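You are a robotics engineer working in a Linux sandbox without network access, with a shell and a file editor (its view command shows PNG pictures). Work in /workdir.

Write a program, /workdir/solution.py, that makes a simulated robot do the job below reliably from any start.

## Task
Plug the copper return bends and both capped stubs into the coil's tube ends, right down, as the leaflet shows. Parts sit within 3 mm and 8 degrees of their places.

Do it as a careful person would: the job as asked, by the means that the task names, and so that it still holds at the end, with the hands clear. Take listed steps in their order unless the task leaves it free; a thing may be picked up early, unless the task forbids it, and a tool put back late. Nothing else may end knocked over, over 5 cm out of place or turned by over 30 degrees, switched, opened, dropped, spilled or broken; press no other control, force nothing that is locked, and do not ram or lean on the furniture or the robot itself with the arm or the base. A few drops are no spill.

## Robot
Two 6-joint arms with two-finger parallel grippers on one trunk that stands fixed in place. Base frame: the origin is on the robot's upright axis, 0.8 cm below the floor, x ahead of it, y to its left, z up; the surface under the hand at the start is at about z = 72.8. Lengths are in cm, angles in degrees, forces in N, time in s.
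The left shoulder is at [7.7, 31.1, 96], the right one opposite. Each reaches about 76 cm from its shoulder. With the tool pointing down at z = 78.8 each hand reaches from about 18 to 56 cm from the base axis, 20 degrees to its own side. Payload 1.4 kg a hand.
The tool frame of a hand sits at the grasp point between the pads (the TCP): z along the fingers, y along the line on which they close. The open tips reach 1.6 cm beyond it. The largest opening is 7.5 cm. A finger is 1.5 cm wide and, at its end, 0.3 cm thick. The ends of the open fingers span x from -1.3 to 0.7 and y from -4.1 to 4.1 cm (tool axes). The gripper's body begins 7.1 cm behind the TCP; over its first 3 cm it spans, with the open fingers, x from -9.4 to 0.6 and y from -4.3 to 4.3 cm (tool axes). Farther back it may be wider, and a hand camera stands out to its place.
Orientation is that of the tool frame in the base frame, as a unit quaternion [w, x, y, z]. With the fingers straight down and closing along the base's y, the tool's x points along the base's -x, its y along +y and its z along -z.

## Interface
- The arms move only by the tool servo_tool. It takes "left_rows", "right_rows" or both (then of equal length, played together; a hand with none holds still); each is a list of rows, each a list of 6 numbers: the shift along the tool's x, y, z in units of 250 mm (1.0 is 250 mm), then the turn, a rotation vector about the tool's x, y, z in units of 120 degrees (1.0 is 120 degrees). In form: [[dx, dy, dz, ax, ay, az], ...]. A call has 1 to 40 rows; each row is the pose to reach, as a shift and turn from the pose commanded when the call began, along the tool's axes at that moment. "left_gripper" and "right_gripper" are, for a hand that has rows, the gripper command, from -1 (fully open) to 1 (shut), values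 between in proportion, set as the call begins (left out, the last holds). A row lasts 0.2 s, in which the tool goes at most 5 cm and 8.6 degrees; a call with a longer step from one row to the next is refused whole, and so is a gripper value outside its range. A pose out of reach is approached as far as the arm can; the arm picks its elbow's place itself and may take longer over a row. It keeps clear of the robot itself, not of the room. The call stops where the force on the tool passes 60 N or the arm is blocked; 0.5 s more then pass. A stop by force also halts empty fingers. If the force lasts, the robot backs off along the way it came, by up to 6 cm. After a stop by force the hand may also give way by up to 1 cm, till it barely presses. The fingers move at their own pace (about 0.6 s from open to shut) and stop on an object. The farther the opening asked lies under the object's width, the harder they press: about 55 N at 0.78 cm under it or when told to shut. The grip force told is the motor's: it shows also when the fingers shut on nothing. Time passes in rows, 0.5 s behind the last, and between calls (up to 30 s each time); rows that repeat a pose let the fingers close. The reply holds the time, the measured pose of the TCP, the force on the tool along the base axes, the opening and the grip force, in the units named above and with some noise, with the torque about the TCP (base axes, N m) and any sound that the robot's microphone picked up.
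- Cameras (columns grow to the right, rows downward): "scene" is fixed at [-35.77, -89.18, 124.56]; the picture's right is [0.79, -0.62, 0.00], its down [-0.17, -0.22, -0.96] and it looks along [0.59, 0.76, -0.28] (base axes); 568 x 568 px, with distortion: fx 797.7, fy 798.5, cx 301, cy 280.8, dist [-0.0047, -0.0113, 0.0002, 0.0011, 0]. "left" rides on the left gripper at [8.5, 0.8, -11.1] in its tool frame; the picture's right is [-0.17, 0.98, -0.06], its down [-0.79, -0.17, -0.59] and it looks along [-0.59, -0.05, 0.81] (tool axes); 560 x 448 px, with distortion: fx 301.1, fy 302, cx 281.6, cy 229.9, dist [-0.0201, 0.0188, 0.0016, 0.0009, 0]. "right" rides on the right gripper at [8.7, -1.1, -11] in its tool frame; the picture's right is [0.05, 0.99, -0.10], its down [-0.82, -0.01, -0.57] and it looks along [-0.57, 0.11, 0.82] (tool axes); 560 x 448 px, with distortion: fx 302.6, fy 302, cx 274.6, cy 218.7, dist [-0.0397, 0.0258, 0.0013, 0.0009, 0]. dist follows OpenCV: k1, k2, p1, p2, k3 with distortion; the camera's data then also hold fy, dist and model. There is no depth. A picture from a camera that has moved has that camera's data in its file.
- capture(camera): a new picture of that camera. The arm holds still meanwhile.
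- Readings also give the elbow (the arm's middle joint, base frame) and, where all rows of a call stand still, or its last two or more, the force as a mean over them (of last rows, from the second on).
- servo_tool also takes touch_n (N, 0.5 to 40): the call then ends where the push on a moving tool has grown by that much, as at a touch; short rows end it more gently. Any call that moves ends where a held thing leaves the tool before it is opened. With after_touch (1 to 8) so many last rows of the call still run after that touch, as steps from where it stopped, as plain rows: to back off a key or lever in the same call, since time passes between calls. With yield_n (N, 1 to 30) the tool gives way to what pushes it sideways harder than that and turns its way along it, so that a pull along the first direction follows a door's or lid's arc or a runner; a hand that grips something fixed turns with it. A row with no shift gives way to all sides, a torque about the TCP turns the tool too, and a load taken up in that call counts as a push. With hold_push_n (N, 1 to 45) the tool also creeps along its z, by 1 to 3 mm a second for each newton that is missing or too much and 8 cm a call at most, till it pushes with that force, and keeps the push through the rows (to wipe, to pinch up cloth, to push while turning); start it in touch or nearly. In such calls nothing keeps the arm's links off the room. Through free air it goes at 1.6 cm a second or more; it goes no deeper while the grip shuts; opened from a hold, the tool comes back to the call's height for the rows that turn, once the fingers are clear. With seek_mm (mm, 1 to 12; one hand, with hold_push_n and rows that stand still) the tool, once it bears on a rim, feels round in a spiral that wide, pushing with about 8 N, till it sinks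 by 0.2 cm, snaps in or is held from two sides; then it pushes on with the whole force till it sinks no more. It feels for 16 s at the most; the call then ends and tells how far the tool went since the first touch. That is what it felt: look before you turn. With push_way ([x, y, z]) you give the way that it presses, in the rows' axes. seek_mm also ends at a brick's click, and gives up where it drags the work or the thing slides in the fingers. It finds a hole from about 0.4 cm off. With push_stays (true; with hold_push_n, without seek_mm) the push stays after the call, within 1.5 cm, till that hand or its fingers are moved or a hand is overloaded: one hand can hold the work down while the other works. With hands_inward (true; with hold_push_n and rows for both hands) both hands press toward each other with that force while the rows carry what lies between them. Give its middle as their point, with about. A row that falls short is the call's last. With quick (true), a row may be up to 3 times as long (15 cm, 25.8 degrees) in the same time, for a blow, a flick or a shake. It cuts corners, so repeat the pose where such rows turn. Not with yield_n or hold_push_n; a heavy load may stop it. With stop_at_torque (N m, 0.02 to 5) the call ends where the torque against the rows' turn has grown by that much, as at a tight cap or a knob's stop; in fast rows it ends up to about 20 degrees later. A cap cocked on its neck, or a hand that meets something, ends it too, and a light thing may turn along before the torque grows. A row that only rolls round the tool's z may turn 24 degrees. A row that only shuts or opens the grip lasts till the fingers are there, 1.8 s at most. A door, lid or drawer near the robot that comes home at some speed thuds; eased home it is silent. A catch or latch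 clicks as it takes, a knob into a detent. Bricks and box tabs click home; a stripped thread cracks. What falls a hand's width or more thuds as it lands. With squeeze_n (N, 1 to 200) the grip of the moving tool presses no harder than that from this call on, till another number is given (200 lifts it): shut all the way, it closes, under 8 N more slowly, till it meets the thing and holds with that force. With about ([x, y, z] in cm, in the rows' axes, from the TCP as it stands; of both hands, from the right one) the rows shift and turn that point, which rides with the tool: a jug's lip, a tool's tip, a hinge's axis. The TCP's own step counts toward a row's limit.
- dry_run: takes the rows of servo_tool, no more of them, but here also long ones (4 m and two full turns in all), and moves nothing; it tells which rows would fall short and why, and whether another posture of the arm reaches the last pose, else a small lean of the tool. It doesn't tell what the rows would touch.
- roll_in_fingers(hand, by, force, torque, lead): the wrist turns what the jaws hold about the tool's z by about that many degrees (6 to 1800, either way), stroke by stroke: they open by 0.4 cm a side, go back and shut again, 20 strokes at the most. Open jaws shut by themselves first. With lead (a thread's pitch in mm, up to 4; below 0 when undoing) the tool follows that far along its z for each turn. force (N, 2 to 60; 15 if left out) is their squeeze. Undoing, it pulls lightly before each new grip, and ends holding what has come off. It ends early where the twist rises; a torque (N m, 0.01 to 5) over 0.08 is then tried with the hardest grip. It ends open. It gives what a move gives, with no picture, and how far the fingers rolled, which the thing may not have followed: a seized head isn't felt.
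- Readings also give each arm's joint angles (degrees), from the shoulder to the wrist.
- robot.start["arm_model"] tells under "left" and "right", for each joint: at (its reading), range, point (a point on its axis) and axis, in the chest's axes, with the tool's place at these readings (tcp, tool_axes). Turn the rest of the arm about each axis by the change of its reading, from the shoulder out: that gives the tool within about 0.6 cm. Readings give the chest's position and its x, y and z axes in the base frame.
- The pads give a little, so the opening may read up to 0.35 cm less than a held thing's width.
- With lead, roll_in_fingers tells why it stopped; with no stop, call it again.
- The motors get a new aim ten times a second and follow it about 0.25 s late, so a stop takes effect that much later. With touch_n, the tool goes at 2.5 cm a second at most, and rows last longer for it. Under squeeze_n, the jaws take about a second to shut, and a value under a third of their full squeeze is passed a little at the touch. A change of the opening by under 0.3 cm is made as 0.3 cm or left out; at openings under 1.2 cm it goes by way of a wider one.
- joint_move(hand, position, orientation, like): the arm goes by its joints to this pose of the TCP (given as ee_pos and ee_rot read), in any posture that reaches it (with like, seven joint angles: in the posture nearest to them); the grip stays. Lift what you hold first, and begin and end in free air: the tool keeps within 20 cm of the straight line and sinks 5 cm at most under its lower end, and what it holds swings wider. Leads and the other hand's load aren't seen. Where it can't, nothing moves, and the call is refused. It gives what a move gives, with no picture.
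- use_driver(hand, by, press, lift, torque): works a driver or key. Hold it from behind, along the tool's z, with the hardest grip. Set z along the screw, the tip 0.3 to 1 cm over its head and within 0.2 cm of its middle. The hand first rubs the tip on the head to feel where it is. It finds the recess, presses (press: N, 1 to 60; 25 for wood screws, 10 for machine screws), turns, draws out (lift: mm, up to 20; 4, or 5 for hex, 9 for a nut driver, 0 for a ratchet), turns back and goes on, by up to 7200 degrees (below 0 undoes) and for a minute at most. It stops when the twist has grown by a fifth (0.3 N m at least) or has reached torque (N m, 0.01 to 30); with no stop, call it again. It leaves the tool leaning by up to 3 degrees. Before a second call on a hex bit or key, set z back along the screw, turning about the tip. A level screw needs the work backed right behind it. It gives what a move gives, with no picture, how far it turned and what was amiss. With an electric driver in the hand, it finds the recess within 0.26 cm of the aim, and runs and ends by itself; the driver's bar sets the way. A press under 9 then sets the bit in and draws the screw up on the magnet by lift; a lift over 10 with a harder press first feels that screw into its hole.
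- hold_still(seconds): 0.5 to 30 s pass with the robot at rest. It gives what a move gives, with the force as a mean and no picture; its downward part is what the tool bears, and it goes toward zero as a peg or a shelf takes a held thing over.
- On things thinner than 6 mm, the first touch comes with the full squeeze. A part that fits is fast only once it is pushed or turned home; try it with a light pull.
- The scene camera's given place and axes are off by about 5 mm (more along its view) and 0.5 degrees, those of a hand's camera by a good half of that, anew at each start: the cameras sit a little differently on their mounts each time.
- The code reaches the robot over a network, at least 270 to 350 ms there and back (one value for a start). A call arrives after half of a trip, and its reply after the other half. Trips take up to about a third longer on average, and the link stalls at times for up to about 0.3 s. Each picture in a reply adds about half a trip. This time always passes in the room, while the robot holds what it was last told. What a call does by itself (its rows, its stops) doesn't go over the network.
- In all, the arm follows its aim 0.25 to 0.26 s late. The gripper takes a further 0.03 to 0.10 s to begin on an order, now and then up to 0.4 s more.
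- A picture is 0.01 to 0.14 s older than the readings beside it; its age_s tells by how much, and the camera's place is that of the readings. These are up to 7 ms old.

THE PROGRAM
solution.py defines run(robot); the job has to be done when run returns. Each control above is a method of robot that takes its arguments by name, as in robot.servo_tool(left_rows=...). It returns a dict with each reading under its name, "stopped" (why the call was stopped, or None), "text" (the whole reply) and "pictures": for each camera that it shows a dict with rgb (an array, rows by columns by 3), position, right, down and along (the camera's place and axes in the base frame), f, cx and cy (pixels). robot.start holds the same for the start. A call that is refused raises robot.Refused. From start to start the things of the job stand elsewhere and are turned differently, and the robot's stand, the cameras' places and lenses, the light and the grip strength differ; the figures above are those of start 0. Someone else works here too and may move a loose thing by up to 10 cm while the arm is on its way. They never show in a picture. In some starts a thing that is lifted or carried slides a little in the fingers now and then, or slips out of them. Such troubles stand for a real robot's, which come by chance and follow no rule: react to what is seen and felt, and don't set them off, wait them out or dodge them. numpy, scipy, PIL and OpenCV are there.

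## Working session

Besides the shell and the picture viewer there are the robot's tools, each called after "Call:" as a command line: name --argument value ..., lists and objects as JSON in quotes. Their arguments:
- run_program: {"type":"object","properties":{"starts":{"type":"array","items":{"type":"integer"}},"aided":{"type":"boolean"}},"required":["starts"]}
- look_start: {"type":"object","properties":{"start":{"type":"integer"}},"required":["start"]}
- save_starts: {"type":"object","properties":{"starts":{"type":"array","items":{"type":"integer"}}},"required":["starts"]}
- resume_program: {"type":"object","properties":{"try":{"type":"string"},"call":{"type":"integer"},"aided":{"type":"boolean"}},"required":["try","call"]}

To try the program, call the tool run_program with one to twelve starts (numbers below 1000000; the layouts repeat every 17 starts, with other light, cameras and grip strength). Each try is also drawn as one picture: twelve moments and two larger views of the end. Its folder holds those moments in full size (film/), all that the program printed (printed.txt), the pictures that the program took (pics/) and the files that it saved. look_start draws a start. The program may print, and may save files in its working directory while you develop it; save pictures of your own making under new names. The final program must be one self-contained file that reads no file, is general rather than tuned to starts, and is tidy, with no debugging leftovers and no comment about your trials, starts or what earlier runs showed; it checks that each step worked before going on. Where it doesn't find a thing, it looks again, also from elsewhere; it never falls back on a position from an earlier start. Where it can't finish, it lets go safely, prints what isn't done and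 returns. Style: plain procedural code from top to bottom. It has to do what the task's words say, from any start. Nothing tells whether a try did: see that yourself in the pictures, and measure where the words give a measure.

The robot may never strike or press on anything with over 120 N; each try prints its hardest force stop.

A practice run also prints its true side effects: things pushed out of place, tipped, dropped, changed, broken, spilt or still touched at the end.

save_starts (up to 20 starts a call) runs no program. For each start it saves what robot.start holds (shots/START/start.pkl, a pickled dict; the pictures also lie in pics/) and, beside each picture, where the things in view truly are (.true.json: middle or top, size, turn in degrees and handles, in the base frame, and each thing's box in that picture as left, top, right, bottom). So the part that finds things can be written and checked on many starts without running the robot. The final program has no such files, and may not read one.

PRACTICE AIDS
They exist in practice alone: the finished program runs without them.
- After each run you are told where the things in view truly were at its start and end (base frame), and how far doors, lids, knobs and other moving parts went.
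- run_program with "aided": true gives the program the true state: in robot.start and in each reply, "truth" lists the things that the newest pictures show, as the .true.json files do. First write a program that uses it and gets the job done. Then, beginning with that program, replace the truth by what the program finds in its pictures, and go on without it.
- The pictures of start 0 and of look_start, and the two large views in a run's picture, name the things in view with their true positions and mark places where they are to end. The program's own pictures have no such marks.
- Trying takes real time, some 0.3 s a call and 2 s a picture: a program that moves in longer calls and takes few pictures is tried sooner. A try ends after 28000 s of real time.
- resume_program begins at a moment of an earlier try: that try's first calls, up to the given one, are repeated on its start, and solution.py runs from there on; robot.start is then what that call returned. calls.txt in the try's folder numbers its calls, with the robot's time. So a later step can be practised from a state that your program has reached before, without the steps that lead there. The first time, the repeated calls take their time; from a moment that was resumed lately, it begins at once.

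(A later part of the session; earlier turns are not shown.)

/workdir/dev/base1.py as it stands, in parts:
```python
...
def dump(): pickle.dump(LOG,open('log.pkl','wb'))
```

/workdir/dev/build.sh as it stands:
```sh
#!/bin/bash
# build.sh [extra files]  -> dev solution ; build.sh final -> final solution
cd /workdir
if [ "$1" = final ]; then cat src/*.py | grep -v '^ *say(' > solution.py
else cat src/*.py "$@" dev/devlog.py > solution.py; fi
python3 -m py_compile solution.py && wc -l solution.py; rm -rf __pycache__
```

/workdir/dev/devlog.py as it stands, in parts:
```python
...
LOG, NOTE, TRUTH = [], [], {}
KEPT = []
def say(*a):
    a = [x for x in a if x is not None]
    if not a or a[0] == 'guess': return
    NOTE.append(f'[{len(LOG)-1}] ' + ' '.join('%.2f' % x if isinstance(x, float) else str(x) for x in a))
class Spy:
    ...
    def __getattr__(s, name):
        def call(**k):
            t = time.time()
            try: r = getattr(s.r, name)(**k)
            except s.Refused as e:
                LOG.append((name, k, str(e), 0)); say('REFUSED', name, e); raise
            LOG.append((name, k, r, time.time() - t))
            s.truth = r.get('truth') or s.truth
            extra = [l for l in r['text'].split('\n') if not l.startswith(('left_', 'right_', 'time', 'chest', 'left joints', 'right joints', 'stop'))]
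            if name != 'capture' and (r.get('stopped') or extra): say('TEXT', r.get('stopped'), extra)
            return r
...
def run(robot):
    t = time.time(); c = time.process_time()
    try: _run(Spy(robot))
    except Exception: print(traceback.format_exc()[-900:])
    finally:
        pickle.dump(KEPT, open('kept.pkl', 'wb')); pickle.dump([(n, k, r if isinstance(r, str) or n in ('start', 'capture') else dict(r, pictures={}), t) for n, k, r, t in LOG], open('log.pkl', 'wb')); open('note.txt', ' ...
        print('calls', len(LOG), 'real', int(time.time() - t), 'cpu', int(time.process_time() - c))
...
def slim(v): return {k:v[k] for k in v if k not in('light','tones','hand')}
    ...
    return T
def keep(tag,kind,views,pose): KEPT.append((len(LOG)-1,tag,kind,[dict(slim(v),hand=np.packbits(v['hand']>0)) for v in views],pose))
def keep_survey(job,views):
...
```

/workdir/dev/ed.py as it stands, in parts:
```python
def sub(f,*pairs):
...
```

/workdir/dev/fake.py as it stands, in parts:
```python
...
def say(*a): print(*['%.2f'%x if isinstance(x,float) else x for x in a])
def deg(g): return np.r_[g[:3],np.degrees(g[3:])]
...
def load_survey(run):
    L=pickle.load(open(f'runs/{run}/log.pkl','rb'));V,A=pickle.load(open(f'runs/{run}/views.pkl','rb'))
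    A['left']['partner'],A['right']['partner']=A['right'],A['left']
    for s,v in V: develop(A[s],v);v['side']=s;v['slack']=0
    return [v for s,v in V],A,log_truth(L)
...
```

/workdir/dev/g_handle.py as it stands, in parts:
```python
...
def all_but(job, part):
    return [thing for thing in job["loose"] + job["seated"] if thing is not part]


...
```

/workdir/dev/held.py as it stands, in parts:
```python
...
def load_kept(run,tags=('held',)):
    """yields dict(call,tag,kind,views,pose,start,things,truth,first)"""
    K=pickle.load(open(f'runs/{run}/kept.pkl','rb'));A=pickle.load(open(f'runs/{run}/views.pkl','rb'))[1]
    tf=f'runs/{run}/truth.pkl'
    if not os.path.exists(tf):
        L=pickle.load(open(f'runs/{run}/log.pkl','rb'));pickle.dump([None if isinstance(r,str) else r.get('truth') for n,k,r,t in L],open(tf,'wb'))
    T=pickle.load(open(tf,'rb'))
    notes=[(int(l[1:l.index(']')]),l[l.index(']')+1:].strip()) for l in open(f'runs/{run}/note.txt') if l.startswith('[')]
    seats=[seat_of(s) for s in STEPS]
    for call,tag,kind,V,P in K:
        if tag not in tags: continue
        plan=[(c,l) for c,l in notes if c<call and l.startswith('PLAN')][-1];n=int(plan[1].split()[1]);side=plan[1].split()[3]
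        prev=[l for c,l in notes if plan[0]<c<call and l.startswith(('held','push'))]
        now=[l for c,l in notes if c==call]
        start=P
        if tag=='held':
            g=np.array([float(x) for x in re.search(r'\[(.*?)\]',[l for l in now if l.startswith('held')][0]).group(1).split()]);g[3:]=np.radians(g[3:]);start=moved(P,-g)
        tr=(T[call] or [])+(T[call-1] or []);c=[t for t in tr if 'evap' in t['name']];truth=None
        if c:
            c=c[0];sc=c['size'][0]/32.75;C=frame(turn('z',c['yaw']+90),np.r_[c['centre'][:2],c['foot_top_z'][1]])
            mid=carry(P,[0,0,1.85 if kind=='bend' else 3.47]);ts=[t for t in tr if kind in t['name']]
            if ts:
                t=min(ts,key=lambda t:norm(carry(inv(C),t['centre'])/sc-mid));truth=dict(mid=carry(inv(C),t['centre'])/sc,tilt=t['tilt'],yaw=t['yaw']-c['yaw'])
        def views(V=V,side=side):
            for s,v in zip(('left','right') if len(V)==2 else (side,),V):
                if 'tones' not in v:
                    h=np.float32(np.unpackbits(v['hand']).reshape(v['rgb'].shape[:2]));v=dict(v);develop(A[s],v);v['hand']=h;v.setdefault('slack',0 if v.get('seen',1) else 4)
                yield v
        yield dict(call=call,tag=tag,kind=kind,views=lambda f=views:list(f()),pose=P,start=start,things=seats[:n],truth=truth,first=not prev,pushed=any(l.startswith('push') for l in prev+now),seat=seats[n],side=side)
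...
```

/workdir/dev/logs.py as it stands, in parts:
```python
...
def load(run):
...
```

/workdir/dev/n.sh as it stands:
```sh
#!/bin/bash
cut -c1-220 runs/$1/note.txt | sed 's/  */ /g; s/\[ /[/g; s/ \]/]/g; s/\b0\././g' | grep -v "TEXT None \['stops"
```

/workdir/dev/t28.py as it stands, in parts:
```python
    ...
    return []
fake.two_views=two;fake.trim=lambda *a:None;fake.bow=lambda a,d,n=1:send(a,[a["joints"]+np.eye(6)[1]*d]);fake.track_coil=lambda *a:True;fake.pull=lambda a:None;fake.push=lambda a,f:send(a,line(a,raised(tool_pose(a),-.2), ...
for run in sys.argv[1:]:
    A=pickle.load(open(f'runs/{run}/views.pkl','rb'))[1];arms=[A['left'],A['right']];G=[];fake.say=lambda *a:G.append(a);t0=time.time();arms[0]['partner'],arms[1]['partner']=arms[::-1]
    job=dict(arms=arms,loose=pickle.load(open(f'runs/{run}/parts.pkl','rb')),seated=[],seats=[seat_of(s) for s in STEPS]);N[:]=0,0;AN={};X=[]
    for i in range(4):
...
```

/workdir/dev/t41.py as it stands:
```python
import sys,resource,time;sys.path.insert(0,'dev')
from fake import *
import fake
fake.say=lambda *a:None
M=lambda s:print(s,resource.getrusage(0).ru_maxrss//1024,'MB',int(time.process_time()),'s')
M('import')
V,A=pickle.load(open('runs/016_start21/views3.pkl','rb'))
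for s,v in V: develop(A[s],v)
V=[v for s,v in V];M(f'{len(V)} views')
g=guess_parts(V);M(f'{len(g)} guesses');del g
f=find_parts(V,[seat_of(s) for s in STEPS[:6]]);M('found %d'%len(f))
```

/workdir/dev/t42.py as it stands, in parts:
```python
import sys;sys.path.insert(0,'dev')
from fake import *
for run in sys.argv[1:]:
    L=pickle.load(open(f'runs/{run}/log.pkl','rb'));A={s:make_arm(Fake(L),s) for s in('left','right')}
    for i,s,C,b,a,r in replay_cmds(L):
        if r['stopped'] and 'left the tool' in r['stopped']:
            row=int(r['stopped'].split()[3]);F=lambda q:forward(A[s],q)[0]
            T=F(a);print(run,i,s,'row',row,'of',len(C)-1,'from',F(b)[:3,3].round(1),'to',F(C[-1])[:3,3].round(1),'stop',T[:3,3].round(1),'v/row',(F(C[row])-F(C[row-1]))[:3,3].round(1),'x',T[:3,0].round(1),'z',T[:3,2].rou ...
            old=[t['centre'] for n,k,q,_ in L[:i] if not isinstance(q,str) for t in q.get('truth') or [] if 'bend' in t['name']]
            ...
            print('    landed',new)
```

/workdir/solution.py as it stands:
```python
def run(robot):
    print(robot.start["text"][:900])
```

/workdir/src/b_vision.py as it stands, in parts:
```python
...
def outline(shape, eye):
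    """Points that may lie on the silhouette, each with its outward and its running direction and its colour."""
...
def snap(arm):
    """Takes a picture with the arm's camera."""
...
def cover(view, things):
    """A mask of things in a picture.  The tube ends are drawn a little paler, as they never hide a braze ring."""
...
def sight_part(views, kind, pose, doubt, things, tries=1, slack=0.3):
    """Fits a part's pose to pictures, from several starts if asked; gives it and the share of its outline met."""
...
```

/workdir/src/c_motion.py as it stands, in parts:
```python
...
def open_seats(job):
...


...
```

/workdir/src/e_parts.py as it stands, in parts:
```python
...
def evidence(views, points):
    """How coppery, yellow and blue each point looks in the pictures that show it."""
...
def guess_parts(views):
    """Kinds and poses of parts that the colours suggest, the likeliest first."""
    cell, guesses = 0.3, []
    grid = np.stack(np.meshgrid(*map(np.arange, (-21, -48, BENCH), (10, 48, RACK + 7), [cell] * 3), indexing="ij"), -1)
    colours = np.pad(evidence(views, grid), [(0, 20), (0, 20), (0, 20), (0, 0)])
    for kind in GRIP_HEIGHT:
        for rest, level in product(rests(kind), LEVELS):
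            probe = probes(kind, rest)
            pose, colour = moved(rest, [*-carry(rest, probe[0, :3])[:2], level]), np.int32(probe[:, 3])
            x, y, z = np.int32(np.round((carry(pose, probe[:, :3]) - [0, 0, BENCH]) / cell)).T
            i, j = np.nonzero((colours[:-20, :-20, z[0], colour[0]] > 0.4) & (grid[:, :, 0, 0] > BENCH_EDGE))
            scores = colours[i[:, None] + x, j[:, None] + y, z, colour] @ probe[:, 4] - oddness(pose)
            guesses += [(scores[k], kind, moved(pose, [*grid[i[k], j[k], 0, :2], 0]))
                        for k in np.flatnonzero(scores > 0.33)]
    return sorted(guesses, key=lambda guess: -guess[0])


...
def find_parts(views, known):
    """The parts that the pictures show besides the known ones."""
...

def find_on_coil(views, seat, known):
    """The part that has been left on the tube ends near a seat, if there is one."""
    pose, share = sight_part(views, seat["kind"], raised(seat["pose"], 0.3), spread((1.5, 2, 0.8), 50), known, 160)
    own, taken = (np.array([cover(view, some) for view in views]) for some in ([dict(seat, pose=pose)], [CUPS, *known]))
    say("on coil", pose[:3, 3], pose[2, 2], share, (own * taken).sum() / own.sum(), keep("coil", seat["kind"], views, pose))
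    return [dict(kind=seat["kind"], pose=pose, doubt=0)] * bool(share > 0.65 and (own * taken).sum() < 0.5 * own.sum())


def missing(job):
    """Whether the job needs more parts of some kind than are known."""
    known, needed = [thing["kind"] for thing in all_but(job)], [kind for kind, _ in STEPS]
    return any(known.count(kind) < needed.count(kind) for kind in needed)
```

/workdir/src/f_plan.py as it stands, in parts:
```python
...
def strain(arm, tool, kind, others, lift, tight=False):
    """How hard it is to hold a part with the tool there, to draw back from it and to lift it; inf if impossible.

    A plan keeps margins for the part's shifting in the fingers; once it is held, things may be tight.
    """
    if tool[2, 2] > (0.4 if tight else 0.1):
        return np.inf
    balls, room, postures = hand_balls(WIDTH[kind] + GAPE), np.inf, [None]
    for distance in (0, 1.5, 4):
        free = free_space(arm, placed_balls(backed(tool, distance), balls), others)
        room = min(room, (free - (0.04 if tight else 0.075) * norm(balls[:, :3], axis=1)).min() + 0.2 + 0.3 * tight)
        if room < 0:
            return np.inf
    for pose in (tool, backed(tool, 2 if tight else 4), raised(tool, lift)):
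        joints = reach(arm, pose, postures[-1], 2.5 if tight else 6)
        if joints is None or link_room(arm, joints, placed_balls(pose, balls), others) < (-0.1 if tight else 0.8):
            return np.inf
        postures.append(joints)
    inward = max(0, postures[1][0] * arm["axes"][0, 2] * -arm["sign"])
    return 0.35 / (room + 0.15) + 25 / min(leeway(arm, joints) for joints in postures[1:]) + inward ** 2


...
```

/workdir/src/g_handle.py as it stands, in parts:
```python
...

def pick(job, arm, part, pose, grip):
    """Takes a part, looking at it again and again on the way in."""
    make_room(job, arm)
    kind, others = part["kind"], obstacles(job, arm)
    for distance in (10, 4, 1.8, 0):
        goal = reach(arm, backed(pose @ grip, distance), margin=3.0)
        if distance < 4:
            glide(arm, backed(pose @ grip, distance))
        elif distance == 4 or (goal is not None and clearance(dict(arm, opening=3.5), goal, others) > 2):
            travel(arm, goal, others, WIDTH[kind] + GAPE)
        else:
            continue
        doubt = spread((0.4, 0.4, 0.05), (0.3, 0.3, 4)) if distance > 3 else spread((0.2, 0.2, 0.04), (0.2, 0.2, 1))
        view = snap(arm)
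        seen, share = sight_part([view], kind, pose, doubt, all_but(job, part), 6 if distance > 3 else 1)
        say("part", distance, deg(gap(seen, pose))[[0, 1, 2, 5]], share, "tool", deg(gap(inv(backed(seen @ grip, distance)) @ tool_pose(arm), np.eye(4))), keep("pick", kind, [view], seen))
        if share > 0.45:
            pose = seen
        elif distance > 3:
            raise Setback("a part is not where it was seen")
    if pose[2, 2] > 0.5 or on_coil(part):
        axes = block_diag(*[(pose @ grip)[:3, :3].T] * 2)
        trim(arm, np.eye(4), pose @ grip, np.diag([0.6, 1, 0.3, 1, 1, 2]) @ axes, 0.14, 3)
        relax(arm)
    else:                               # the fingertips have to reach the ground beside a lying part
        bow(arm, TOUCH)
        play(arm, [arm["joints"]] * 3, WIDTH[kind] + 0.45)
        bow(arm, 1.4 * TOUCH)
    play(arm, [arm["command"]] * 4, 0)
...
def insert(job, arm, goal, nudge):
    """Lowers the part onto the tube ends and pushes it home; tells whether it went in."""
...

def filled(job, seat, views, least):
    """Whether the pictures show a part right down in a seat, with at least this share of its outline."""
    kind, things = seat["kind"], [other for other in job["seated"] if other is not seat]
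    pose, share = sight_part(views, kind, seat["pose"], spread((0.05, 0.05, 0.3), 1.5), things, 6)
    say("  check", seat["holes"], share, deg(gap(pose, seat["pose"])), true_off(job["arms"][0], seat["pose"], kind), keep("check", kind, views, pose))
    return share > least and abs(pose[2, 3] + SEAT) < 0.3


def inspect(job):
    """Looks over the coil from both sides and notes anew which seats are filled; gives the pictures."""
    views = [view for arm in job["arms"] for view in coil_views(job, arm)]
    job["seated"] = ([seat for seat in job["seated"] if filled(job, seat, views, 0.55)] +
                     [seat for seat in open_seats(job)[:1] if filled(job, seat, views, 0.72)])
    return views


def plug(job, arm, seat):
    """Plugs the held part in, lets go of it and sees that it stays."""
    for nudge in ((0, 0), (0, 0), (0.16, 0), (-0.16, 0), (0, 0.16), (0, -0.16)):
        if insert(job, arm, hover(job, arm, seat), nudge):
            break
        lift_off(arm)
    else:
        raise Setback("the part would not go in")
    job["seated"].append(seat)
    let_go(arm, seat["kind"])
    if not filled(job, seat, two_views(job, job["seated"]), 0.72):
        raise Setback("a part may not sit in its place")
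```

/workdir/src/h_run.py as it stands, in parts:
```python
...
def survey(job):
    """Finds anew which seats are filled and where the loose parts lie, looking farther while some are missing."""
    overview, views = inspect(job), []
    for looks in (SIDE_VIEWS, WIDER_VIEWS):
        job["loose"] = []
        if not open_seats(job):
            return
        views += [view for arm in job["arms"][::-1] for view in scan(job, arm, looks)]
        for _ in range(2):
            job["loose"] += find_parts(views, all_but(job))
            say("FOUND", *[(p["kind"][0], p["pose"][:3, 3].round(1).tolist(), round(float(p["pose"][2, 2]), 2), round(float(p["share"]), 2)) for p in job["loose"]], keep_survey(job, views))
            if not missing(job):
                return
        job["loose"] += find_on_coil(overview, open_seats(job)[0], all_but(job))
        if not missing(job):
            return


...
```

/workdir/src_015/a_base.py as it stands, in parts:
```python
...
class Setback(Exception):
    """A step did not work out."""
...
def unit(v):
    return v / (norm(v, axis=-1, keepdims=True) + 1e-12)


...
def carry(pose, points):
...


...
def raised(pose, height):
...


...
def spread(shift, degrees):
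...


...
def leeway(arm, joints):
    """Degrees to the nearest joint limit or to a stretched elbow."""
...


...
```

```bash
cd /workdir && cat > /tmp/e3.py <<'EOF'
import sys;sys.path.insert(0,'/workdir/dev')
from ed import sub
sub('g_handle.py',
('''def filled(job, seat, views, least):
    """Whether the pictures show a part right down in a seat, with at least this share of its outline."""''','''def filled(job, seat, views):
    """Whether the pictures show a part that sits right down in a seat."""'''),
('share > least','share > 0.65'),
(', 0.72):\n        raise','):\n        raise'),
('''    job["seated"] = ([seat for seat in job["seated"] if filled(job, seat, views, 0.55)] +
                     [seat for seat in open_seats(job)[:1] if filled(job, seat, views, 0.72)])
''','''    job["seated"] = [seat for seat in job["seated"] + open_seats(job)[:1] if filled(job, seat, views)]
'''),
('''def pick(job''','''def sight_loose(job, arm, part, pose, width):
    """A loose part's pose, corrected across the line of sight by a new picture; None if it is not seen near there."""
    view, kind, others = snap(arm), part["kind"], all_but(job, part)
    eye = view["camera"][:3, 3]
    ray = carry(pose, [0, 0, 2]) - eye
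    nearer = [other for other in others if norm(carry(other["pose"], [0, 0, 2]) - eye) < norm(ray)]
    view["hand"] = np.maximum(view["hand"], cv2.dilate(cover(view, nearer), np.ones((17, 17), np.uint8)))
    doubt = spread(width, 0.2)
    doubt[:3, :3] -= 0.998 * width ** 2 * np.outer(unit(ray), unit(ray))
    for tries, least in ((1, 0.7), (12, 0.45), (1, 0.45)):
        seen, share = sight_part([view], kind, pose, doubt, others, tries)
        say("part", tries, deg(gap(seen, pose))[[0, 1, 2, 5]], share, keep("pick", kind, [view], seen))
        if share > least and norm(seen[:3, 3] - part["pose"][:3, 3]) < 0.9:
            return seen
    return None


def pick(job'''),
(('        doubt = spread((0.4, 0.4, 0.05)','    if pose[2, 2] > 0.5 or on_coil'),'''        seen = sight_loose(job, arm, part, pose, 0.3 if distance > 3 else 0.15)
        if seen is not None:
            pose = seen
        elif distance > 3:
            raise Setback("a part is not where it was seen")
'''))
sub('f_plan.py',
('''    return 0.35 / (room + 0.15) + 25 / min(leeway(arm, joints) for joints in postures[1:]) + inward ** 2
''','''    sight = carry(tool, np.linspace(arm["mount"][:3, 3], (0, 0, 1), 14))
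    blind = (cdist(sight, others[:, :3]) < others[:, 3] + 1.0).any()
    return 0.35 / (room + 0.15) + 25 / min(leeway(arm, joints) for joints in postures[1:]) + inward ** 2 + 3 * blind
'''))
sub('e_parts.py',
('colours = np.pad(evidence(views, grid), [(0, 20), (0, 20), (0, 20), (0, 0)])','''colours = np.concatenate([evidence(views, slab) for slab in np.array_split(grid, 6)])
    colours = np.pad(colours, [(0, 20), (0, 20), (0, 20), (0, 0)])'''),
(('def find_on_coil','def missing'),'''def find_on_coil(views, seat, known):
    """The part that has been left on the tube ends near a seat, if there is one."""
    pose, share = sight_part(views, seat["kind"], raised(seat["pose"], 0.3), spread((1.5, 2, 0.8), 50), known, 160)
    part = dict(kind=seat["kind"], pose=pose, doubt=0)
    own = np.array([cover(view, [part]) for view in views])
    unexplained = np.array([(view["tones"][..., COPPER] > 0.5) & (cover(view, [CUPS, *known]) == 0) for view in views])
    say("on coil", pose[:3, 3], pose[2, 2], share, float((own * unexplained).sum() / own.sum()), keep("coil", seat["kind"], views, pose))
    return [part] if share > 0.65 and (own * unexplained).sum() > 0.35 * own.sum() else []


'''))
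sub('h_run.py',
('''        job["loose"] += find_on_coil(overview, open_seats(job)[0], all_but(job))
        if not missing(job):
            return
''','''    job["loose"] += find_on_coil(overview, open_seats(job)[0], all_but(job))
'''))
s=open('/workdir/dev/devlog.py').read()
s=s.replace("LOG.append((name, k, r, time.time() - t))","LOG.append((name, k, dict(r, pictures={}), time.time() - t))").replace("'right joints', 'stop'","'right joints', 'stop', 'head'")
s=s.replace("    NOTE.append(f'[{len(LOG)-1}] ' + ' '.join('%.2f' % x if isinstance(x, float) else str(x) for x in a))","    NOTE.append(f'[{len(LOG)-1}] ' + ' '.join('%.2f' % x if isinstance(x, float) else str(x) for x in a)); open('note.txt', 'a').write(NOTE[-1] + '\\n')")
s=s.replace("[dict(slim(v),hand=np.packbits(v['hand']>0)) for v in views]","[dict(slim(v),hand=np.packbits(v['hand']>0),rgb=cv2.imencode('.png',v['rgb'])[1]) for v in views]")
s=s.replace("        pickle.dump(KEPT,","        for k in KEPT:\n            for v in k[3]: v['rgb'] = cv2.imdecode(v['rgb'], 1)\n        pickle.dump(KEPT,")
open('/workdir/dev/devlog.py','w').write(s)
EOF
python3 /tmp/e3.py; cat > dev/t46.py <<'EOF'
# replays pick sightings with the new sight_loose
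from held import *
import fake
out=[]
for run in sys.argv[1:]:
    fake.say=fake.keep=lambda *a:None
    pf=f'runs/{run}/parts.pkl'
    if not os.path.exists(pf):
        V,A,T=load_survey(run);F=find_parts(V,[]);F+=find_parts(V,F) if len(F)<9 else [];pickle.dump(F,open(pf,'wb'));del V
    F=pickle.load(open(pf,'rb'));job=dict(loose=F,seated=[]);cur=None;last=-9
    stop=min([int(l[1:l.index(']')]) for l in open(f'runs/{run}/note.txt') if 'PUT' in l]+[9999])
    for d in load_kept(run,('pick',)):
        if d['call']>stop: break
        if d['call']>last+4:
            if cur: job['loose']=[p for p in job['loose'] if p is not cur['part']]
            part=min(F,key=lambda p:norm(p['pose'][:3,3]-d['pose'][:3,3]))
            if norm(part['pose'][:3,3]-d['pose'][:3,3])>2: cur=None;continue
            cur=dict(part=part,pose=part['pose'],s=[],t=f"{run} {d['call']} {d['kind']} {part['pose'][2,2]:.1f}");out.append(cur)
        last=d['call'];G=[];fake.say=lambda *a:G.append(a);fake.snap=lambda a:d['views']()[0]
        seen=sight_loose(job,None,cur['part'],cur['pose'],0.3 if len(cur['s'])<2 else .15)
        if seen is not None: cur['pose']=seen
        cur['s'].append((len(G)+(seen is None),G[-1][3],norm(cur['pose'][:3,3]-cur['part']['pose'][:3,3])))
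for c in out:
    s=np.array(c['s'])
    if s[:2,0].max()>2 or s[:2,1].min()<.65 or s[:,2].max()>.55: print(c['t'],*s.T)
print(len(out),np.percentile([(np.array(c['s'])[:2,1].min(),c['s'][-1][2]) for c in out],[1,5,50,95,99],axis=0).T)
EOF
(OMP_NUM_THREADS=1 python3 dev/t46.py 016_start{34,18,19,22,24,27,28,32} 015_start{10,12} > /tmp/a.txt 2>&1 & OMP_NUM_THREADS=1 python3 dev/t46.py 016_start{26,20,31} 015_start{3,6,8,13,14,16} > /tmp/b.txt 2>&1; wait; cat /tmp/a.txt /tmp/b.txt | dev/sq)
```

```text
016_start18 386 blue 1.0 [2. 2. 2. 4.] [.62 .56 .56 .19] [.68 .51 .39 .39]
016_start19 375 bend 1.0 [1. 1. 1. 1.] [.88 .96 .96 .89] [.63 .52 .5 .54]
016_start27 79 bend -.2 [2. 2. 2.] [.59 .67 .61] [.13 .24 .18]
81 [[.58 .72 .91 .98 .99]
 [.03 .05 .16 .34 .42]]
72 [[.72 .76 .93 .98 .99]
 [.03 .05 .15 .33 .42]]
```

```bash
cd /workdir && dev/build.sh && rm -rf runs/*/pics; OMP_NUM_THREADS=1 python3 dev/t41.py; sed -i "s/fake.track_coil=lambda \*a:True;/fake.track_coil=lambda *a:True;fake.sight_loose=lambda j,a,p,q,w:q;/" dev/t28.py; OMP_NUM_THREADS=1 python3 dev/t28.py 016_start18 016_start26 | dev/sq
```

```text
1743 solution.py
import 96 MB 0 s
30 views 335 MB 0 s
4960 guesses 438 MB 10 s
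found 2 468 MB 28 s
18 9 18 s [170, 1212] angles [92, 103, 99, 106, 110, 106, 42, 81, 72] far 35 x -15
26 9 18 s [170, 1203] angles [94, 89, 98, 94, 101, 88, 40, 62, 70] far 36 x -14
```

Call:
run_program --starts '[35,38,43,44,46,47,50,40,42,39]' --aided true

```text
start 35: the program ran to its end; ended at 900 s after 515 calls; force stops 0; side effects: none; picture: runs/018_start35/film.png
truly, at the start (base frame, cm): return bend middle [40.6, 4.6, 74.4], turned -58.0 degrees; return bend middle [38.5, 14.8, 74.4], turned 54.0 degrees; return bend middle [48.1, 26.5, 74.4], turned 86.0 degrees; return bend middle [52.9, 26.2, 74.4], turned 86.0 degrees; return bend middle [41.7, -27.0, 73.5], turned -2.0 degrees; return bend middle [45.1, -20.7, 74.4], turned 86.0 degrees; return bend middle [48.9, -28.3, 73.5], turned 166.0 degrees; yellow capped inlet stub middle [33.0, -20.7, 76.1], turned 67.0 degrees; blue capped outlet stub middle [32.1, -23.6, 76.1], turned 44.0 degrees; evaporator coil middle [49.0, 2.8, 78.9], turned -94.0 degrees; coil job board middle [44.2, 3.1, 72.6], turned -94.0 degrees; coil leaflet middle [64.7, -11.8, 84.9], turned -94.0 degrees
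truly, at the end (base frame, cm): return bend middle [51.0, 9.1, 86.1], turned -93.0 degrees; return bend middle [50.5, 1.7, 86.1], turned 87.0 degrees; return bend middle [47.4, 3.8, 86.1], turned 86.0 degrees; return bend middle [47.9, 11.1, 86.1], turned 86.0 degrees; return bend middle [47.0, -3.6, 86.1], turned 86.0 degrees; return bend middle [50.0, -5.6, 86.1], turned 87.0 degrees; return bend middle [48.1, -10.1, 86.1], turned 147.0 degrees; yellow capped inlet stub middle [48.3, 16.6, 87.8], turned 115.0 degrees; blue capped outlet stub middle [51.3, 14.6, 87.8], turned 38.0 degrees; sponge middle [56.1, -45.8, 73.3]; degreaser spray trigger middle [72.4, -39.4, 94.2], turned to -0.0 degrees (shut 0.0, open 20.0)
truly, parts that move: degreaser spray trigger turns from 0 (shut) to 20 (open) degrees: -0 at the start, -0 to -0 on the way, -0 at the end; long nose pliers handle turns from 0 (shut) to 35 (open) degrees: -0 at the start, -0 to -0 on the way, -0 at the end
9 of 9 parts are in place.
calls 516 real 1124 cpu 87

start 38: the program ran to its end; ended at 1074 s after 576 calls; force stops 0; side effects: none; picture: runs/018_start38/film.png
truly, at the start (base frame, cm): return bend middle [44.7, 29.3, 74.0], turned -68.0 degrees; return bend middle [48.5, 36.0, 74.0], turned 91.0 degrees; return bend middle [53.5, 36.1, 74.0], turned 91.0 degrees; return bend middle [61.1, 36.6, 74.0], turned -87.0 degrees; return bend middle [49.5, -12.7, 74.0], turned 91.0 degrees; return bend middle [54.4, -12.6, 74.0], turned 91.0 degrees; return bend middle [60.6, -20.4, 73.1], turned 78.0 degrees; yellow capped inlet stub middle [40.3, -13.8, 74.8], turned -56.0 degrees; blue capped outlet stub middle [44.4, -17.2, 75.7], turned 164.0 degrees
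truly, at the end (base frame, cm): return bend middle [56.6, -1.5, 86.0], turned 151.0 degrees; return bend middle [57.9, 18.5, 86.0], turned 91.0 degrees; return bend middle [54.6, 20.3, 86.0], turned 91.0 degrees; return bend middle [54.7, 12.7, 86.0], turned -89.0 degrees; return bend middle [58.0, 10.9, 86.0], turned 91.0 degrees; return bend middle [54.9, 5.1, 86.0], turned 91.0 degrees; return bend middle [58.2, 3.3, 86.0], turned 91.0 degrees; yellow capped inlet stub middle [54.5, 26.0, 87.8], turned -9.0 degrees; blue capped outlet stub middle [57.8, 24.1, 87.8], turned -157.0 degrees
truly, parts that move: degreaser spray trigger turns from 0 (shut) to 20 (open) degrees: -0 at the start, -0 to -0 on the way, -0 at the end; long nose pliers handle turns from 0 (shut) to 35 (open) degrees: -0 at the start, -0 to -0 on the way, -0 at the end
Setback with 6 parts in: the part slipped out of the fingers.
9 of 9 parts are in place.
calls 577 real 1214 cpu 102

start 43: the program ran to its end; ended at 876 s after 503 calls; force stops 0; side effects: none; picture: runs/018_start43/film.png
truly, at the start (base frame, cm): return bend middle [44.6, 8.5, 74.1], turned 91.0 degrees; return bend middle [52.9, 20.4, 74.1], turned 84.0 degrees; return bend middle [57.6, 19.9, 74.1], turned 84.0 degrees; return bend middle [62.3, 19.4, 74.1], turned 84.0 degrees; return bend middle [48.0, -25.8, 74.1], turned 84.0 degrees; return bend middle [52.2, -32.3, 73.7], turned -52.0 degrees; return bend middle [57.4, -26.8, 74.1], turned 84.0 degrees; yellow capped inlet stub middle [41.4, -21.4, 75.7], turned 25.0 degrees; blue capped outlet stub middle [40.5, -31.9, 74.9], turned 112.0 degrees; evaporator coil middle [57.5, -3.4, 78.5], turned -96.0 degrees; coil job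 board middle [52.8, -2.9, 72.3], turned -96.0 degrees
truly, at the end (base frame, cm): return bend middle [58.4, -11.7, 85.5], turned 83.0 degrees; return bend middle [57.2, 4.8, 85.5], turned 83.0 degrees; return bend middle [60.1, 2.7, 85.5], turned 83.0 degrees; return bend middle [56.4, -2.4, 85.5], turned 83.0 degrees; return bend middle [55.5, -9.5, 85.5], turned 84.0 degrees; return bend middle [56.4, -16.0, 85.5], turned -37.0 degrees; return bend middle [59.3, -4.5, 85.5], turned 83.0 degrees; yellow capped inlet stub middle [57.8, 10.2, 87.2], turned 52.0 degrees; blue capped outlet stub middle [60.7, 8.0, 87.2], turned 103.0 degrees; sponge middle [64.9, -51.8, 73.0]
truly, parts that move: long nose pliers handle turns from 0 (shut) to 35 (open) degrees: -0 at the start, -0 to -0 on the way, -0 at the end; degreaser spray trigger turns from 0 (shut) to 20 (open) degrees: -0 at the start, -0 to -0 on the way, -0 at the end; bench scale tare button slides from 0 (shut) to 2 (open) mm: -0 at the start, -0 to -0 on the way, -0 at the end
9 of 9 parts are in place.
calls 504 real 1033 cpu 82

start 44: the program ran to its end; ended at 1717 s after 829 calls; force stops 0; side effects: none; picture: runs/018_start44/film.png
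truly, at the start (base frame, cm): return bend middle [27.8, 11.4, 74.1], turned -114.0 degrees; return bend middle [34.8, 10.6, 74.5], turned -100.0 degrees; return bend middle [42.5, 23.0, 74.5], turned 84.0 degrees; return bend middle [47.4, 22.5, 74.5], turned 84.0 degrees; return bend middle [31.2, -16.1, 74.5], turned -102.0 degrees; return bend middle [32.4, -31.4, 72.7], turned -22.0 degrees; return bend middle [38.0, -33.6, 72.3], turned -72.0 degrees; yellow capped inlet stub middle [24.5, -15.8, 75.3], turned -18.0 degrees; blue capped outlet stub middle [25.8, -20.7, 76.2], turned -174.0 degrees; evaporator coil middle [42.7, -1.3, 79.1], turned -96.0 degrees; coil job board middle [37.8, -0.8, 72.7], turned -96.0 degrees; coil leaflet middle [57.8, -16.3, 85.0], turned -96.0 degrees; sponge middle [48.8, -44.9, 73.3]; paint brush middle [57.5, 23.8, 72.5], turned -89.0 degrees; degreaser spray trigger middle [69.1, -46.3, 94.2], turned to -0.0 degrees (shut 0.0, open 20.0)
truly, at the end (base frame, cm): return bend middle [43.3, -9.9, 86.4], turned -96.0 degrees; return bend middle [44.9, 5.0, 86.4], turned -96.0 degrees; return bend middle [41.8, 7.2, 86.4], turned 84.0 degrees; return bend middle [41.1, -0.2, 86.4], turned 84.0 degrees; return bend middle [40.3, -7.7, 86.4], turned -95.0 degrees; return bend middle [41.3, -14.4, 86.4], turned 144.0 degrees; return bend middle [44.1, -2.4, 86.4], turned 84.0 degrees; yellow capped inlet stub middle [42.4, 12.8, 88.1], turned 48.0 degrees; blue capped outlet stub middle [45.4, 10.6, 88.1], turned -109.0 degrees; sponge middle [48.8, -44.9, 73.3]; degreaser spray middle [67.0, -49.3, 85.2], turned -124.0 degrees; long screwdriver middle [60.3, 52.3, 73.4], turned -92.0 degrees; coil leaflet middle [57.8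, -16.3, 85.0], turned -96.0 degrees
truly, parts that move: degreaser spray trigger turns from 0 (shut) to 20 (open) degrees: -0 at the start, -0 to -0 on the way, -0 at the end; long nose pliers handle turns from 0 (shut) to 35 (open) degrees: -0 at the start, -0 to -0 on the way, -0 at the end; bench scale tare button slides from 0 (shut) to 2 (open) mm: -0 at the start, -0 to -0 on the way, -0 at the end
Setback with 6 parts in: the part sits badly in the fingers.
Setback with 6 parts in: there is no clear way.
Setback with 6 parts in: the part sits badly in the fingers.
Setback with 6 parts in: a part is not where it was seen.
Setback with 6 parts in: the part sits badly in the fingers.
9 of 9 parts are in place.
calls 830 real 1949 cpu 189

start 46: the program ran to its end; ended at 826 s after 462 calls; force stops 0; side effects: none; picture: runs/018_start46/film.png
truly, at the start (base frame, cm): return bend middle [35.4, 10.8, 74.7], turned 144.0 degrees; return bend middle [41.5, 16.7, 74.7], turned -94.0 degrees; return bend middle [46.2, 16.3, 74.7], turned 86.0 degrees; return bend middle [51.0, 15.9, 74.7], turned 86.0 degrees; return bend middle [37.9, -29.9, 74.7], turned 86.0 degrees; return bend middle [39.7, -37.1, 74.3], turned -83.0 degrees; return bend middle [47.9, -37.1, 74.3], turned 37.0 degrees; yellow capped inlet stub middle [31.6, -24.5, 76.4], turned 33.0 degrees; blue capped outlet stub middle [29.8, -36.8, 75.5], turned 82.0 degrees; evaporator coil middle [46.8, -7.2, 79.2], turned -94.0 degrees; coil job board middle [42.1, -6.8, 73.0], turned -94.0 degrees; coil leaflet middle [62.5, -21.9, 85.3], turned -94.0 degrees; sponge middle [55.7, -49.1, 73.6]
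truly, at the end (base frame, cm): return bend middle [45.9, 1.1, 86.2], turned 86.0 degrees; return bend middle [45.3, -6.1, 86.2], turned -95.0 degrees; return bend middle [48.9, -0.9, 86.2], turned 86.0 degrees; return bend middle [48.3, -8.2, 86.2], turned 86.0 degrees; return bend middle [45.9, -19.9, 86.2], turned -35.0 degrees; return bend middle [44.8, -13.4, 86.2], turned 85.0 degrees; return bend middle [47.8, -15.4, 86.2], turned 86.0 degrees; yellow capped inlet stub middle [46.3, 6.5, 87.9], turned 18.0 degrees; blue capped outlet stub middle [49.3, 4.5, 87.9], turned -163.0 degrees; sponge middle [55.7, -49.1, 73.6]; thermostat dial middle [30.2, 84.5, 85.5], turned to -50.0 degrees (shut -50.0, open 50.0); degreaser spray trigger middle [70.4, -53.1, 94.5], turned to -0.0 degrees (shut 0.0, open 20.0); wiring loom middle [54.5, 75.9, 81.5]; long screwdriver middle [63.5, 46.7, 73.7], turned -90.0 degrees; control box middle [36.3, 86.4, 80.7], turned 27.0 degrees; coil leaflet middle [62.5, -21.9, 85.3], turned -94.0 degrees
truly, parts that move: degreaser spray trigger turns from 0 (shut) to 20 (open) degrees: -0 at the start, -0 to -0 on the way, -0 at the end; thermostat dial turns from -50 (shut) to 50 (open) degrees: -50 at the start, -50 to -50 on the way, -50 at the end; long nose pliers handle turns from 0 (shut) to 35 (open) degrees: -0 at the start, -0 to -0 on the way, -0 at the end
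9 of 9 parts are in place.
calls 463 real 1013 cpu 88

start 47: the program ran to its end; ended at 897 s after 516 calls; force stops 0; side effects: none; picture: runs/018_start47/film.png
truly, at the start (base frame, cm): return bend middle [44.8, 12.9, 74.6], turned 114.0 degrees; return bend middle [51.0, 32.8, 72.4], turned -25.0 degrees; return bend middle [55.6, 23.6, 74.6], turned 85.0 degrees; return bend middle [46.3, -24.7, 74.6], turned 85.0 degrees; return bend middle [52.8, -29.9, 74.6], turned 177.0 degrees; return bend middle [56.3, -25.6, 74.6], turned 85.0 degrees; yellow capped inlet stub middle [39.2, -19.7, 76.4], turned 90.0 degrees; blue capped outlet stub middle [41.2, -26.6, 76.4], turned 97.0 degrees; evaporator coil middle [56.0, -1.0, 79.3], turned -95.0 degrees; coil job board middle [51.0, -0.6, 72.8], turned -95.0 degrees; coil leaflet middle [71.2, -15.9, 85.0], turned -95.0 degrees
truly, at the end (base frame, cm): return bend middle [55.1, 7.7, 86.7], turned 85.0 degrees; return bend middle [53.7, -7.5, 86.7], turned -95.0 degrees; return bend middle [58.2, 5.5, 86.7], turned 85.0 degrees; return bend middle [54.4, 0.1, 86.7], turned 85.0 degrees; return bend middle [54.8, -14.3, 86.7], turned -35.0 degrees; return bend middle [56.9, -9.6, 86.7], turned -96.0 degrees; return bend middle [57.5, -2.1, 86.7], turned 85.0 degrees; yellow capped inlet stub middle [55.6, 13.4, 88.5], turned 115.0 degrees; blue capped outlet stub middle [58.7, 11.2, 88.5], turned 110.0 degrees
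truly, parts that move: long nose pliers handle turns from 0 (shut) to 35 (open) degrees: -0 at the start, -0 to -0 on the way, -0 at the end; degreaser spray trigger turns from 0 (shut) to 20 (open) degrees: -0 at the start, -0 to -0 on the way, -0 at the end
9 of 9 parts are in place.
calls 517 real 1085 cpu 84

start 50: the program ran to its end; ended at 975 s after 556 calls; force stops 0; side effects: none; picture: runs/018_start50/film.png
truly, at the start (base frame, cm): return bend middle [42.5, 8.1, 73.8], turned 114.0 degrees; return bend middle [50.4, 20.4, 73.8], turned 84.0 degrees; return bend middle [55.1, 19.9, 73.8], turned 84.0 degrees; return bend middle [59.9, 19.4, 73.8], turned 84.0 degrees; return bend middle [45.4, -26.1, 73.8], turned 84.0 degrees; return bend middle [52.5, -34.3, 72.9], turned 176.0 degrees; return bend middle [54.9, -27.1, 73.8], turned 84.0 degrees; yellow capped inlet stub middle [41.9, -18.6, 75.4], turned 43.0 degrees; blue capped outlet stub middle [38.2, -23.0, 75.4], turned 20.0 degrees
truly, at the end (base frame, cm): return bend middle [56.5, -4.7, 85.3], turned 84.0 degrees; return bend middle [54.3, 4.7, 85.3], turned 84.0 degrees; return bend middle [53.5, -2.6, 85.3], turned 84.0 degrees; return bend middle [57.2, 2.5, 85.3], turned 84.0 degrees; return bend middle [55.7, -11.9, 85.3], turned 84.0 degrees; return bend middle [52.8, -9.8, 85.3], turned -96.0 degrees; return bend middle [53.6, -16.3, 85.3], turned -36.0 degrees; yellow capped inlet stub middle [54.9, 10.1, 87.0], turned 93.0 degrees; blue capped outlet stub middle [57.8, 7.9, 87.0], turned 51.0 degrees; sponge middle [61.9, -52.8, 72.7]; degreaser spray trigger middle [74.0, -44.9, 93.6], turned to -0.0 degrees (shut 0.0, open 20.0)
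truly, parts that move: degreaser spray trigger turns from 0 (shut) to 20 (open) degrees: -0 at the start, -0 to -0 on the way, -0 at the end; long nose pliers handle turns from 0 (shut) to 35 (open) degrees: 0 at the start, 0 to 0 on the way, 0 at the end; bench scale tare button slides from 0 (shut) to 2 (open) mm: -0 at the start, -0 to -0 on the way, -0 at the end
9 of 9 parts are in place.
calls 557 real 1198 cpu 91

start 40: the program ran to its end; ended at 1372 s after 628 calls; force stops 0; side effects: none; picture: runs/018_start40/film.png
truly, at the start (base frame, cm): return bend middle [39.2, 16.4, 74.5], turned 85.0 degrees; return bend middle [39.7, 21.6, 74.5], turned -6.0 degrees; return bend middle [48.8, 26.8, 72.3], turned -19.0 degrees; return bend middle [52.7, 22.1, 74.1], turned 93.0 degrees; return bend middle [40.3, -32.5, 74.5], turned 85.0 degrees; return bend middle [45.2, -32.9, 74.5], turned 85.0 degrees; return bend middle [50.2, -33.3, 74.5], turned 85.0 degrees; yellow capped inlet stub middle [35.5, -29.9, 76.3], turned -106.0 degrees; blue capped outlet stub middle [33.4, -36.9, 76.3], turned -54.0 degrees; evaporator coil middle [49.6, -8.8, 79.2], turned -95.0 degrees; coil job board middle [44.7, -8.5, 72.7], turned -95.0 degrees; coil leaflet middle [65.0, -23.6, 85.0], turned -95.0 degrees
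truly, at the end (base frame, cm): return bend middle [51.2, -9.9, 86.6], turned 86.0 degrees; return bend middle [51.8, -2.4, 86.6], turned -94.0 degrees; return bend middle [47.5, -15.3, 86.6], turned -95.0 degrees; return bend middle [48.7, -0.2, 86.6], turned 85.0 degrees; return bend middle [50.6, -17.5, 86.6], turned 85.0 degrees; return bend middle [48.1, -7.7, 86.6], turned 85.0 degrees; return bend middle [48.6, -22.1, 86.6], turned -34.0 degrees; yellow capped inlet stub middle [35.5, -29.8, 76.3], turned -106.0 degrees; blue capped outlet stub middle [40.5, -25.4, 73.6], turned -129.0 degrees; sponge middle [61.7, -53.5, 73.3]; wiring loom middle [57.4, 74.2, 81.2]; control box middle [39.2, 84.8, 80.4], turned 26.0 degrees; degreaser spray trigger middle [72.2, -55.2, 94.2], turned to -0.0 degrees (shut 0.0, open 20.0)
truly, parts that move: degreaser spray trigger turns from 0 (shut) to 20 (open) degrees: -0 at the start, -0 to -0 on the way, -0 at the end; long nose pliers handle turns from 0 (shut) to 35 (open) degrees: -0 at the start, -0 to -0 on the way, -0 at the end; thermostat dial turns from -50 (shut) to 50 (open) degrees: -50 at the start, -50 to -50 on the way, -50 at the end; fresh air lever slides from 0 (shut) to 45 (open) mm: 0 at the start, 0 to 0 on the way, 0 at the end
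Setback with 7 parts in: the part sits badly in the fingers.
Setback with 7 parts in: no part can be gripped.
Setback with 7 parts in: no part can be gripped.
Setback with 7 parts in: no part can be gripped.
Setback with 7 parts in: no part can be gripped.
Setback with 7 parts in: no part can be gripped.
Not done: blue capped outlet stub in tube ends (8,).
Not done: yellow capped inlet stub in tube ends (0,).
7 of 9 parts are in place.
calls 629 real 1495 cpu 171

start 42: the program ran to its end; ended at 867 s after 499 calls; force stops 0; side effects: none; picture: runs/018_start42/film.png
truly, at the start (base frame, cm): return bend middle [37.7, 15.0, 74.3], turned -117.0 degrees; return bend middle [42.2, 27.5, 74.3], turned 87.0 degrees; return bend middle [35.6, 34.6, 73.5], turned -164.0 degrees; return bend middle [51.6, 27.0, 74.3], turned 87.0 degrees; return bend middle [39.8, -18.5, 74.3], turned 87.0 degrees; return bend middle [44.5, -18.8, 74.3], turned 87.0 degrees; return bend middle [49.7, -26.1, 74.0], turned -91.0 degrees; yellow capped inlet stub middle [31.3, -12.8, 75.1], turned -148.0 degrees; blue capped outlet stub middle [30.6, -25.7, 75.1], turned -122.0 degrees; evaporator coil middle [48.0, 4.1, 78.8], turned -93.0 degrees; coil job board middle [43.3, 4.4, 72.6], turned -93.0 degrees; coil leaflet middle [64.1, -10.2, 84.9], turned -93.0 degrees; paint brush middle [61.2, 31.0, 72.4], turned -80.0 degrees
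truly, at the end (base frame, cm): return bend middle [46.9, 12.3, 85.7], turned -93.0 degrees; return bend middle [49.5, 3.1, 85.7], turned 87.0 degrees; return bend middle [49.9, 10.3, 85.7], turned 87.0 degrees; return bend middle [46.5, 5.1, 85.7], turned 87.0 degrees; return bend middle [49.2, -4.0, 85.7], turned 87.0 degrees; return bend middle [46.2, -2.1, 85.7], turned 88.0 degrees; return bend middle [47.4, -8.4, 85.7], turned -32.0 degrees; yellow capped inlet stub middle [47.2, 17.6, 87.4], turned -93.0 degrees; blue capped outlet stub middle [50.2, 15.7, 87.4], turned -98.0 degrees; sponge middle [58.4, -42.9, 73.3]; paint brush middle [61.2, 31.0, 72.4], turned -80.0 degrees
truly, parts that move: long nose pliers handle turns from 0 (shut) to 35 (open) degrees: -0 at the start, -0 to -0 on the way, -0 at the end; degreaser spray trigger turns from 0 (shut) to 20 (open) degrees: -0 at the start, -0 to -0 on the way, -0 at the end
9 of 9 parts are in place.
calls 500 real 1083 cpu 92

start 39: the program ran to its end; ended at 924 s after 492 calls; force stops 0; side effects: none; picture: runs/018_start39/film.png
truly, at the start (base frame, cm): return bend middle [41.4, 30.1, 74.2], turned 75.0 degrees; return bend middle [45.3, 29.8, 74.2], turned -59.0 degrees; return bend middle [51.5, 39.0, 74.2], turned 94.0 degrees; return bend middle [56.2, 39.3, 74.2], turned 94.0 degrees; return bend middle [51.6, -15.1, 73.4], turned -84.0 degrees; return bend middle [55.1, -7.2, 74.2], turned 94.0 degrees; return bend middle [61.0, -14.4, 73.4], turned 137.0 degrees; yellow capped inlet stub middle [43.2, -6.7, 75.9], turned -177.0 degrees; blue capped outlet stub middle [43.6, -12.8, 75.9], turned -17.0 degrees; evaporator coil middle [55.6, 16.0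, 78.6], turned -86.0 degrees; coil job board middle [50.9, 15.7, 72.5], turned -86.0 degrees; paint brush middle [64.7, 43.4, 72.4], turned -85.0 degrees
truly, at the end (base frame, cm): return bend middle [54.1, 16.8, 85.6], turned -86.0 degrees; return bend middle [57.3, 15.2, 85.6], turned -86.0 degrees; return bend middle [53.5, 24.0, 85.6], turned 94.0 degrees; return bend middle [56.8, 22.4, 85.6], turned 94.0 degrees; return bend middle [54.6, 9.6, 85.6], turned -86.0 degrees; return bend middle [57.8, 8.1, 85.6], turned 94.0 degrees; return bend middle [56.6, 3.5, 85.6], turned 154.0 degrees; yellow capped inlet stub middle [53.1, 29.4, 87.3], turned -132.0 degrees; blue capped outlet stub middle [56.4, 27.8, 87.3], turned 53.0 degrees; paint brush middle [64.7, 43.4, 72.4], turned -85.0 degrees
truly, parts that move: degreaser spray trigger turns from 0 (shut) to 20 (open) degrees: -0 at the start, -0 to -0 on the way, -0 at the end; bench scale tare button slides from 0 (shut) to 2 (open) mm: -0 at the start, -0 to -0 on the way, -0 at the end; long nose pliers handle turns from 0 (shut) to 35 (open) degrees: 0 at the start, 0 to 0 on the way, 0 at the end
9 of 9 parts are in place.
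calls 493 real 1148 cpu 94
```

```bash
cd /workdir && dev/n.sh 018_start40 | grep -A16 "PLAN 7" | grep -v "check\|trim" | head -18 | dev/sq | cut -c1-170; grep FOUND runs/018_start40/note.txt | tail -1 | dev/sq; echo; dev/n.sh 018_start38 | grep -A12 "PLAN 6" | grep -v "check\|track" | head -30 | dev/sq | cut -c1-170; python3 dev/t42.py 018_start38 | dev/sq;  python3 dev/t40.py 'runs/018*/note.txt' | dev/sq | grep -v "^("
```

```text
[407] PLAN 7 blue right [-13. -28. -12.] 1.00 (0, 40, 0, 1.4) .86 1.07
[411] part 1 [.12 .04 .01 -.] .87
[413] part 1 [-. -.01 .03 .] .83
[415] part 1 [.02 -.01 .03 .] .77
[417] part 1 [-.01 -.01 .01 .] .76
[419] grip 2.33 [.05 -.1 .1 .08 -.24 .13]
[421] pull [.81 .92] 1.50
[425] track left .06 -.10 .04 .85 False
[427] held [-.62 -.67 -.94 5.28 -4.69 5.08] .84 [(.84, 149), (.55, 47)]
[427] SETBACK the part sits badly in the fingers
[429] PUT [-9.18 -15.04 -12.5] 1.00
[438] track left .04 -.12 -.12 .73 False
[440] track left .07 .03 -.16 .77 False
[444] track right .07 .02 -.08 .72 False
[446] track right -.01 -.03 .04 .79 False
[627] FOUND ('y', [-11.8, -21.0, -12.5], 1.0, .92) ('b', [-9.9, -13.9, -11.7], .09, .81)

[349] PLAN 6 bend left [-11. 17. -12.] 1.00 (0, 42, 0, (1.4)) .88 1.30
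[353] part 1 [-.01 -.06 .1 .08] .76
[355] part 1 [.1 .07 -.07 .12] .67
[355] part 12 [.11 .06 -.05 .84] .79
[357] part 1 [-. . -.01 .09] .75
[359] part 1 [.02 .01 -. -.02] .86
[361] grip 1.10 [.05 -.15 .07 -.04 -.21 -.24]
[363] pull [1. .94] 1.50
[365] TEXT stopped in row 11 (left hand): the held thing left the tool; the commanded pose is now the measured one ['heard: thud']
[367] SETBACK the part slipped out of the fingers
--
[407] PLAN 6 bend right [-6. -3. -12.] -.00 (90, 42, -22, (.5)) 2.91 2.69
[411] part 1 [-.05 -.12 -.19 .03] .94
[413] part 1 [. .04 .05 .02] .95
[415] part 1 [-.02 -.02 -.06 .04] .96
[417] part 1 [-.01 .06 .06 -.] .95
[421] grip 1.27 [.15 .12 .27 .01 .09 .16]
[428] held [-.28 -.15 .24 .26 1.07 -.31] .98 [(.75, 195), (.88, 126)]
[431] held [-. . .01 -.04 -.09 -.34] .99 [(.73, 182), (.96, 105)]
[431] off [-.38 -.02 -.01] [.48 -.18 .71]
[432] trim [.03 . -.55 -.51 .59 -.] [.23 -.05 -.73 .04 .62 .01]
[434] held [.01 .01 -.01 .11 -. .34] .98 [(.74, 184), (.93, 110)]
[434] off [.02 -.14 -.03] [.87 -.09 .04]
018_start38 365 left row 11 of 31 from [45. 29.3 78.3] to [56.7 -1. 91.4] stop [49.2 11.7 90.4] v/row [-.1 -.7 .5] x [-.1 .6 -.8] z [.2 -.8 -.6]
 landed {(48.4, 9.0, 72.7)}
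018_start38 361 6 bend left 1.0 (0, 42, 0) [1.1, 1.1, 1.1, 1.1, .0, .0, .0, .0, 7.5] None ped out of the fingers; 
018_start39 89 0 bend left 1.0 (-24, -18, 0) [1.19, 1.15, 1.15, 1.15, 1.15, 1.12, 1.12, 1.08, 1.05] [1.3 -.2 .2 -2.7 -22.5 .5] 
018_start39 193 2 bend left 1.0 (36, 12, 0) [1.12, 1.12, 1.12, 1.12, 1.12, 1.12, 1.12, 1.12] [-.1 -.2 -.4 -3.7 7.1 2.2] 
018_start40 419 7 blue right 1.0 (0, 40, 0) [2.33, 2.33, 2.33, 1.82, 1.81, 1.81] [-.6 -.7 -.9 5.3 -4.7 5.1] s badly in the fingers; no part can be gripped; no part can 
018_start44 173 2 bend right 1.0 (0, 27, 0) [1.06, 1.06, 1.06, 1.06, 1.06, 1.06, 1.06, 1.06, 1.06] [-.2 .9 .2 13.7 1.8 .1] 
018_start44 376 6 bend right -.2 (-79, -3, 44) [1.22, 1.22, 1.2, 1.2, 1.2, 1.2] [-.4 -.3 .5 -7.6 3.7 8.7] s badly in the fingers; there is no clear way; 
018_start44 460 6 bend right .0 (79, 27, -22) [1.03, 1.03, 1.03, 1.03, 1.03, 1.03] [-.4 -.4 .2 -.9 11.4 5.5] s badly in the fingers; 
018_start44 573 6 bend right .0 (79, 12, -22) [1.27, 1.27, 1.25, 1.25, 1.25, 1.25] [.2 -.7 . -4.8 -1.1 -.2] s badly in the fingers; 
```

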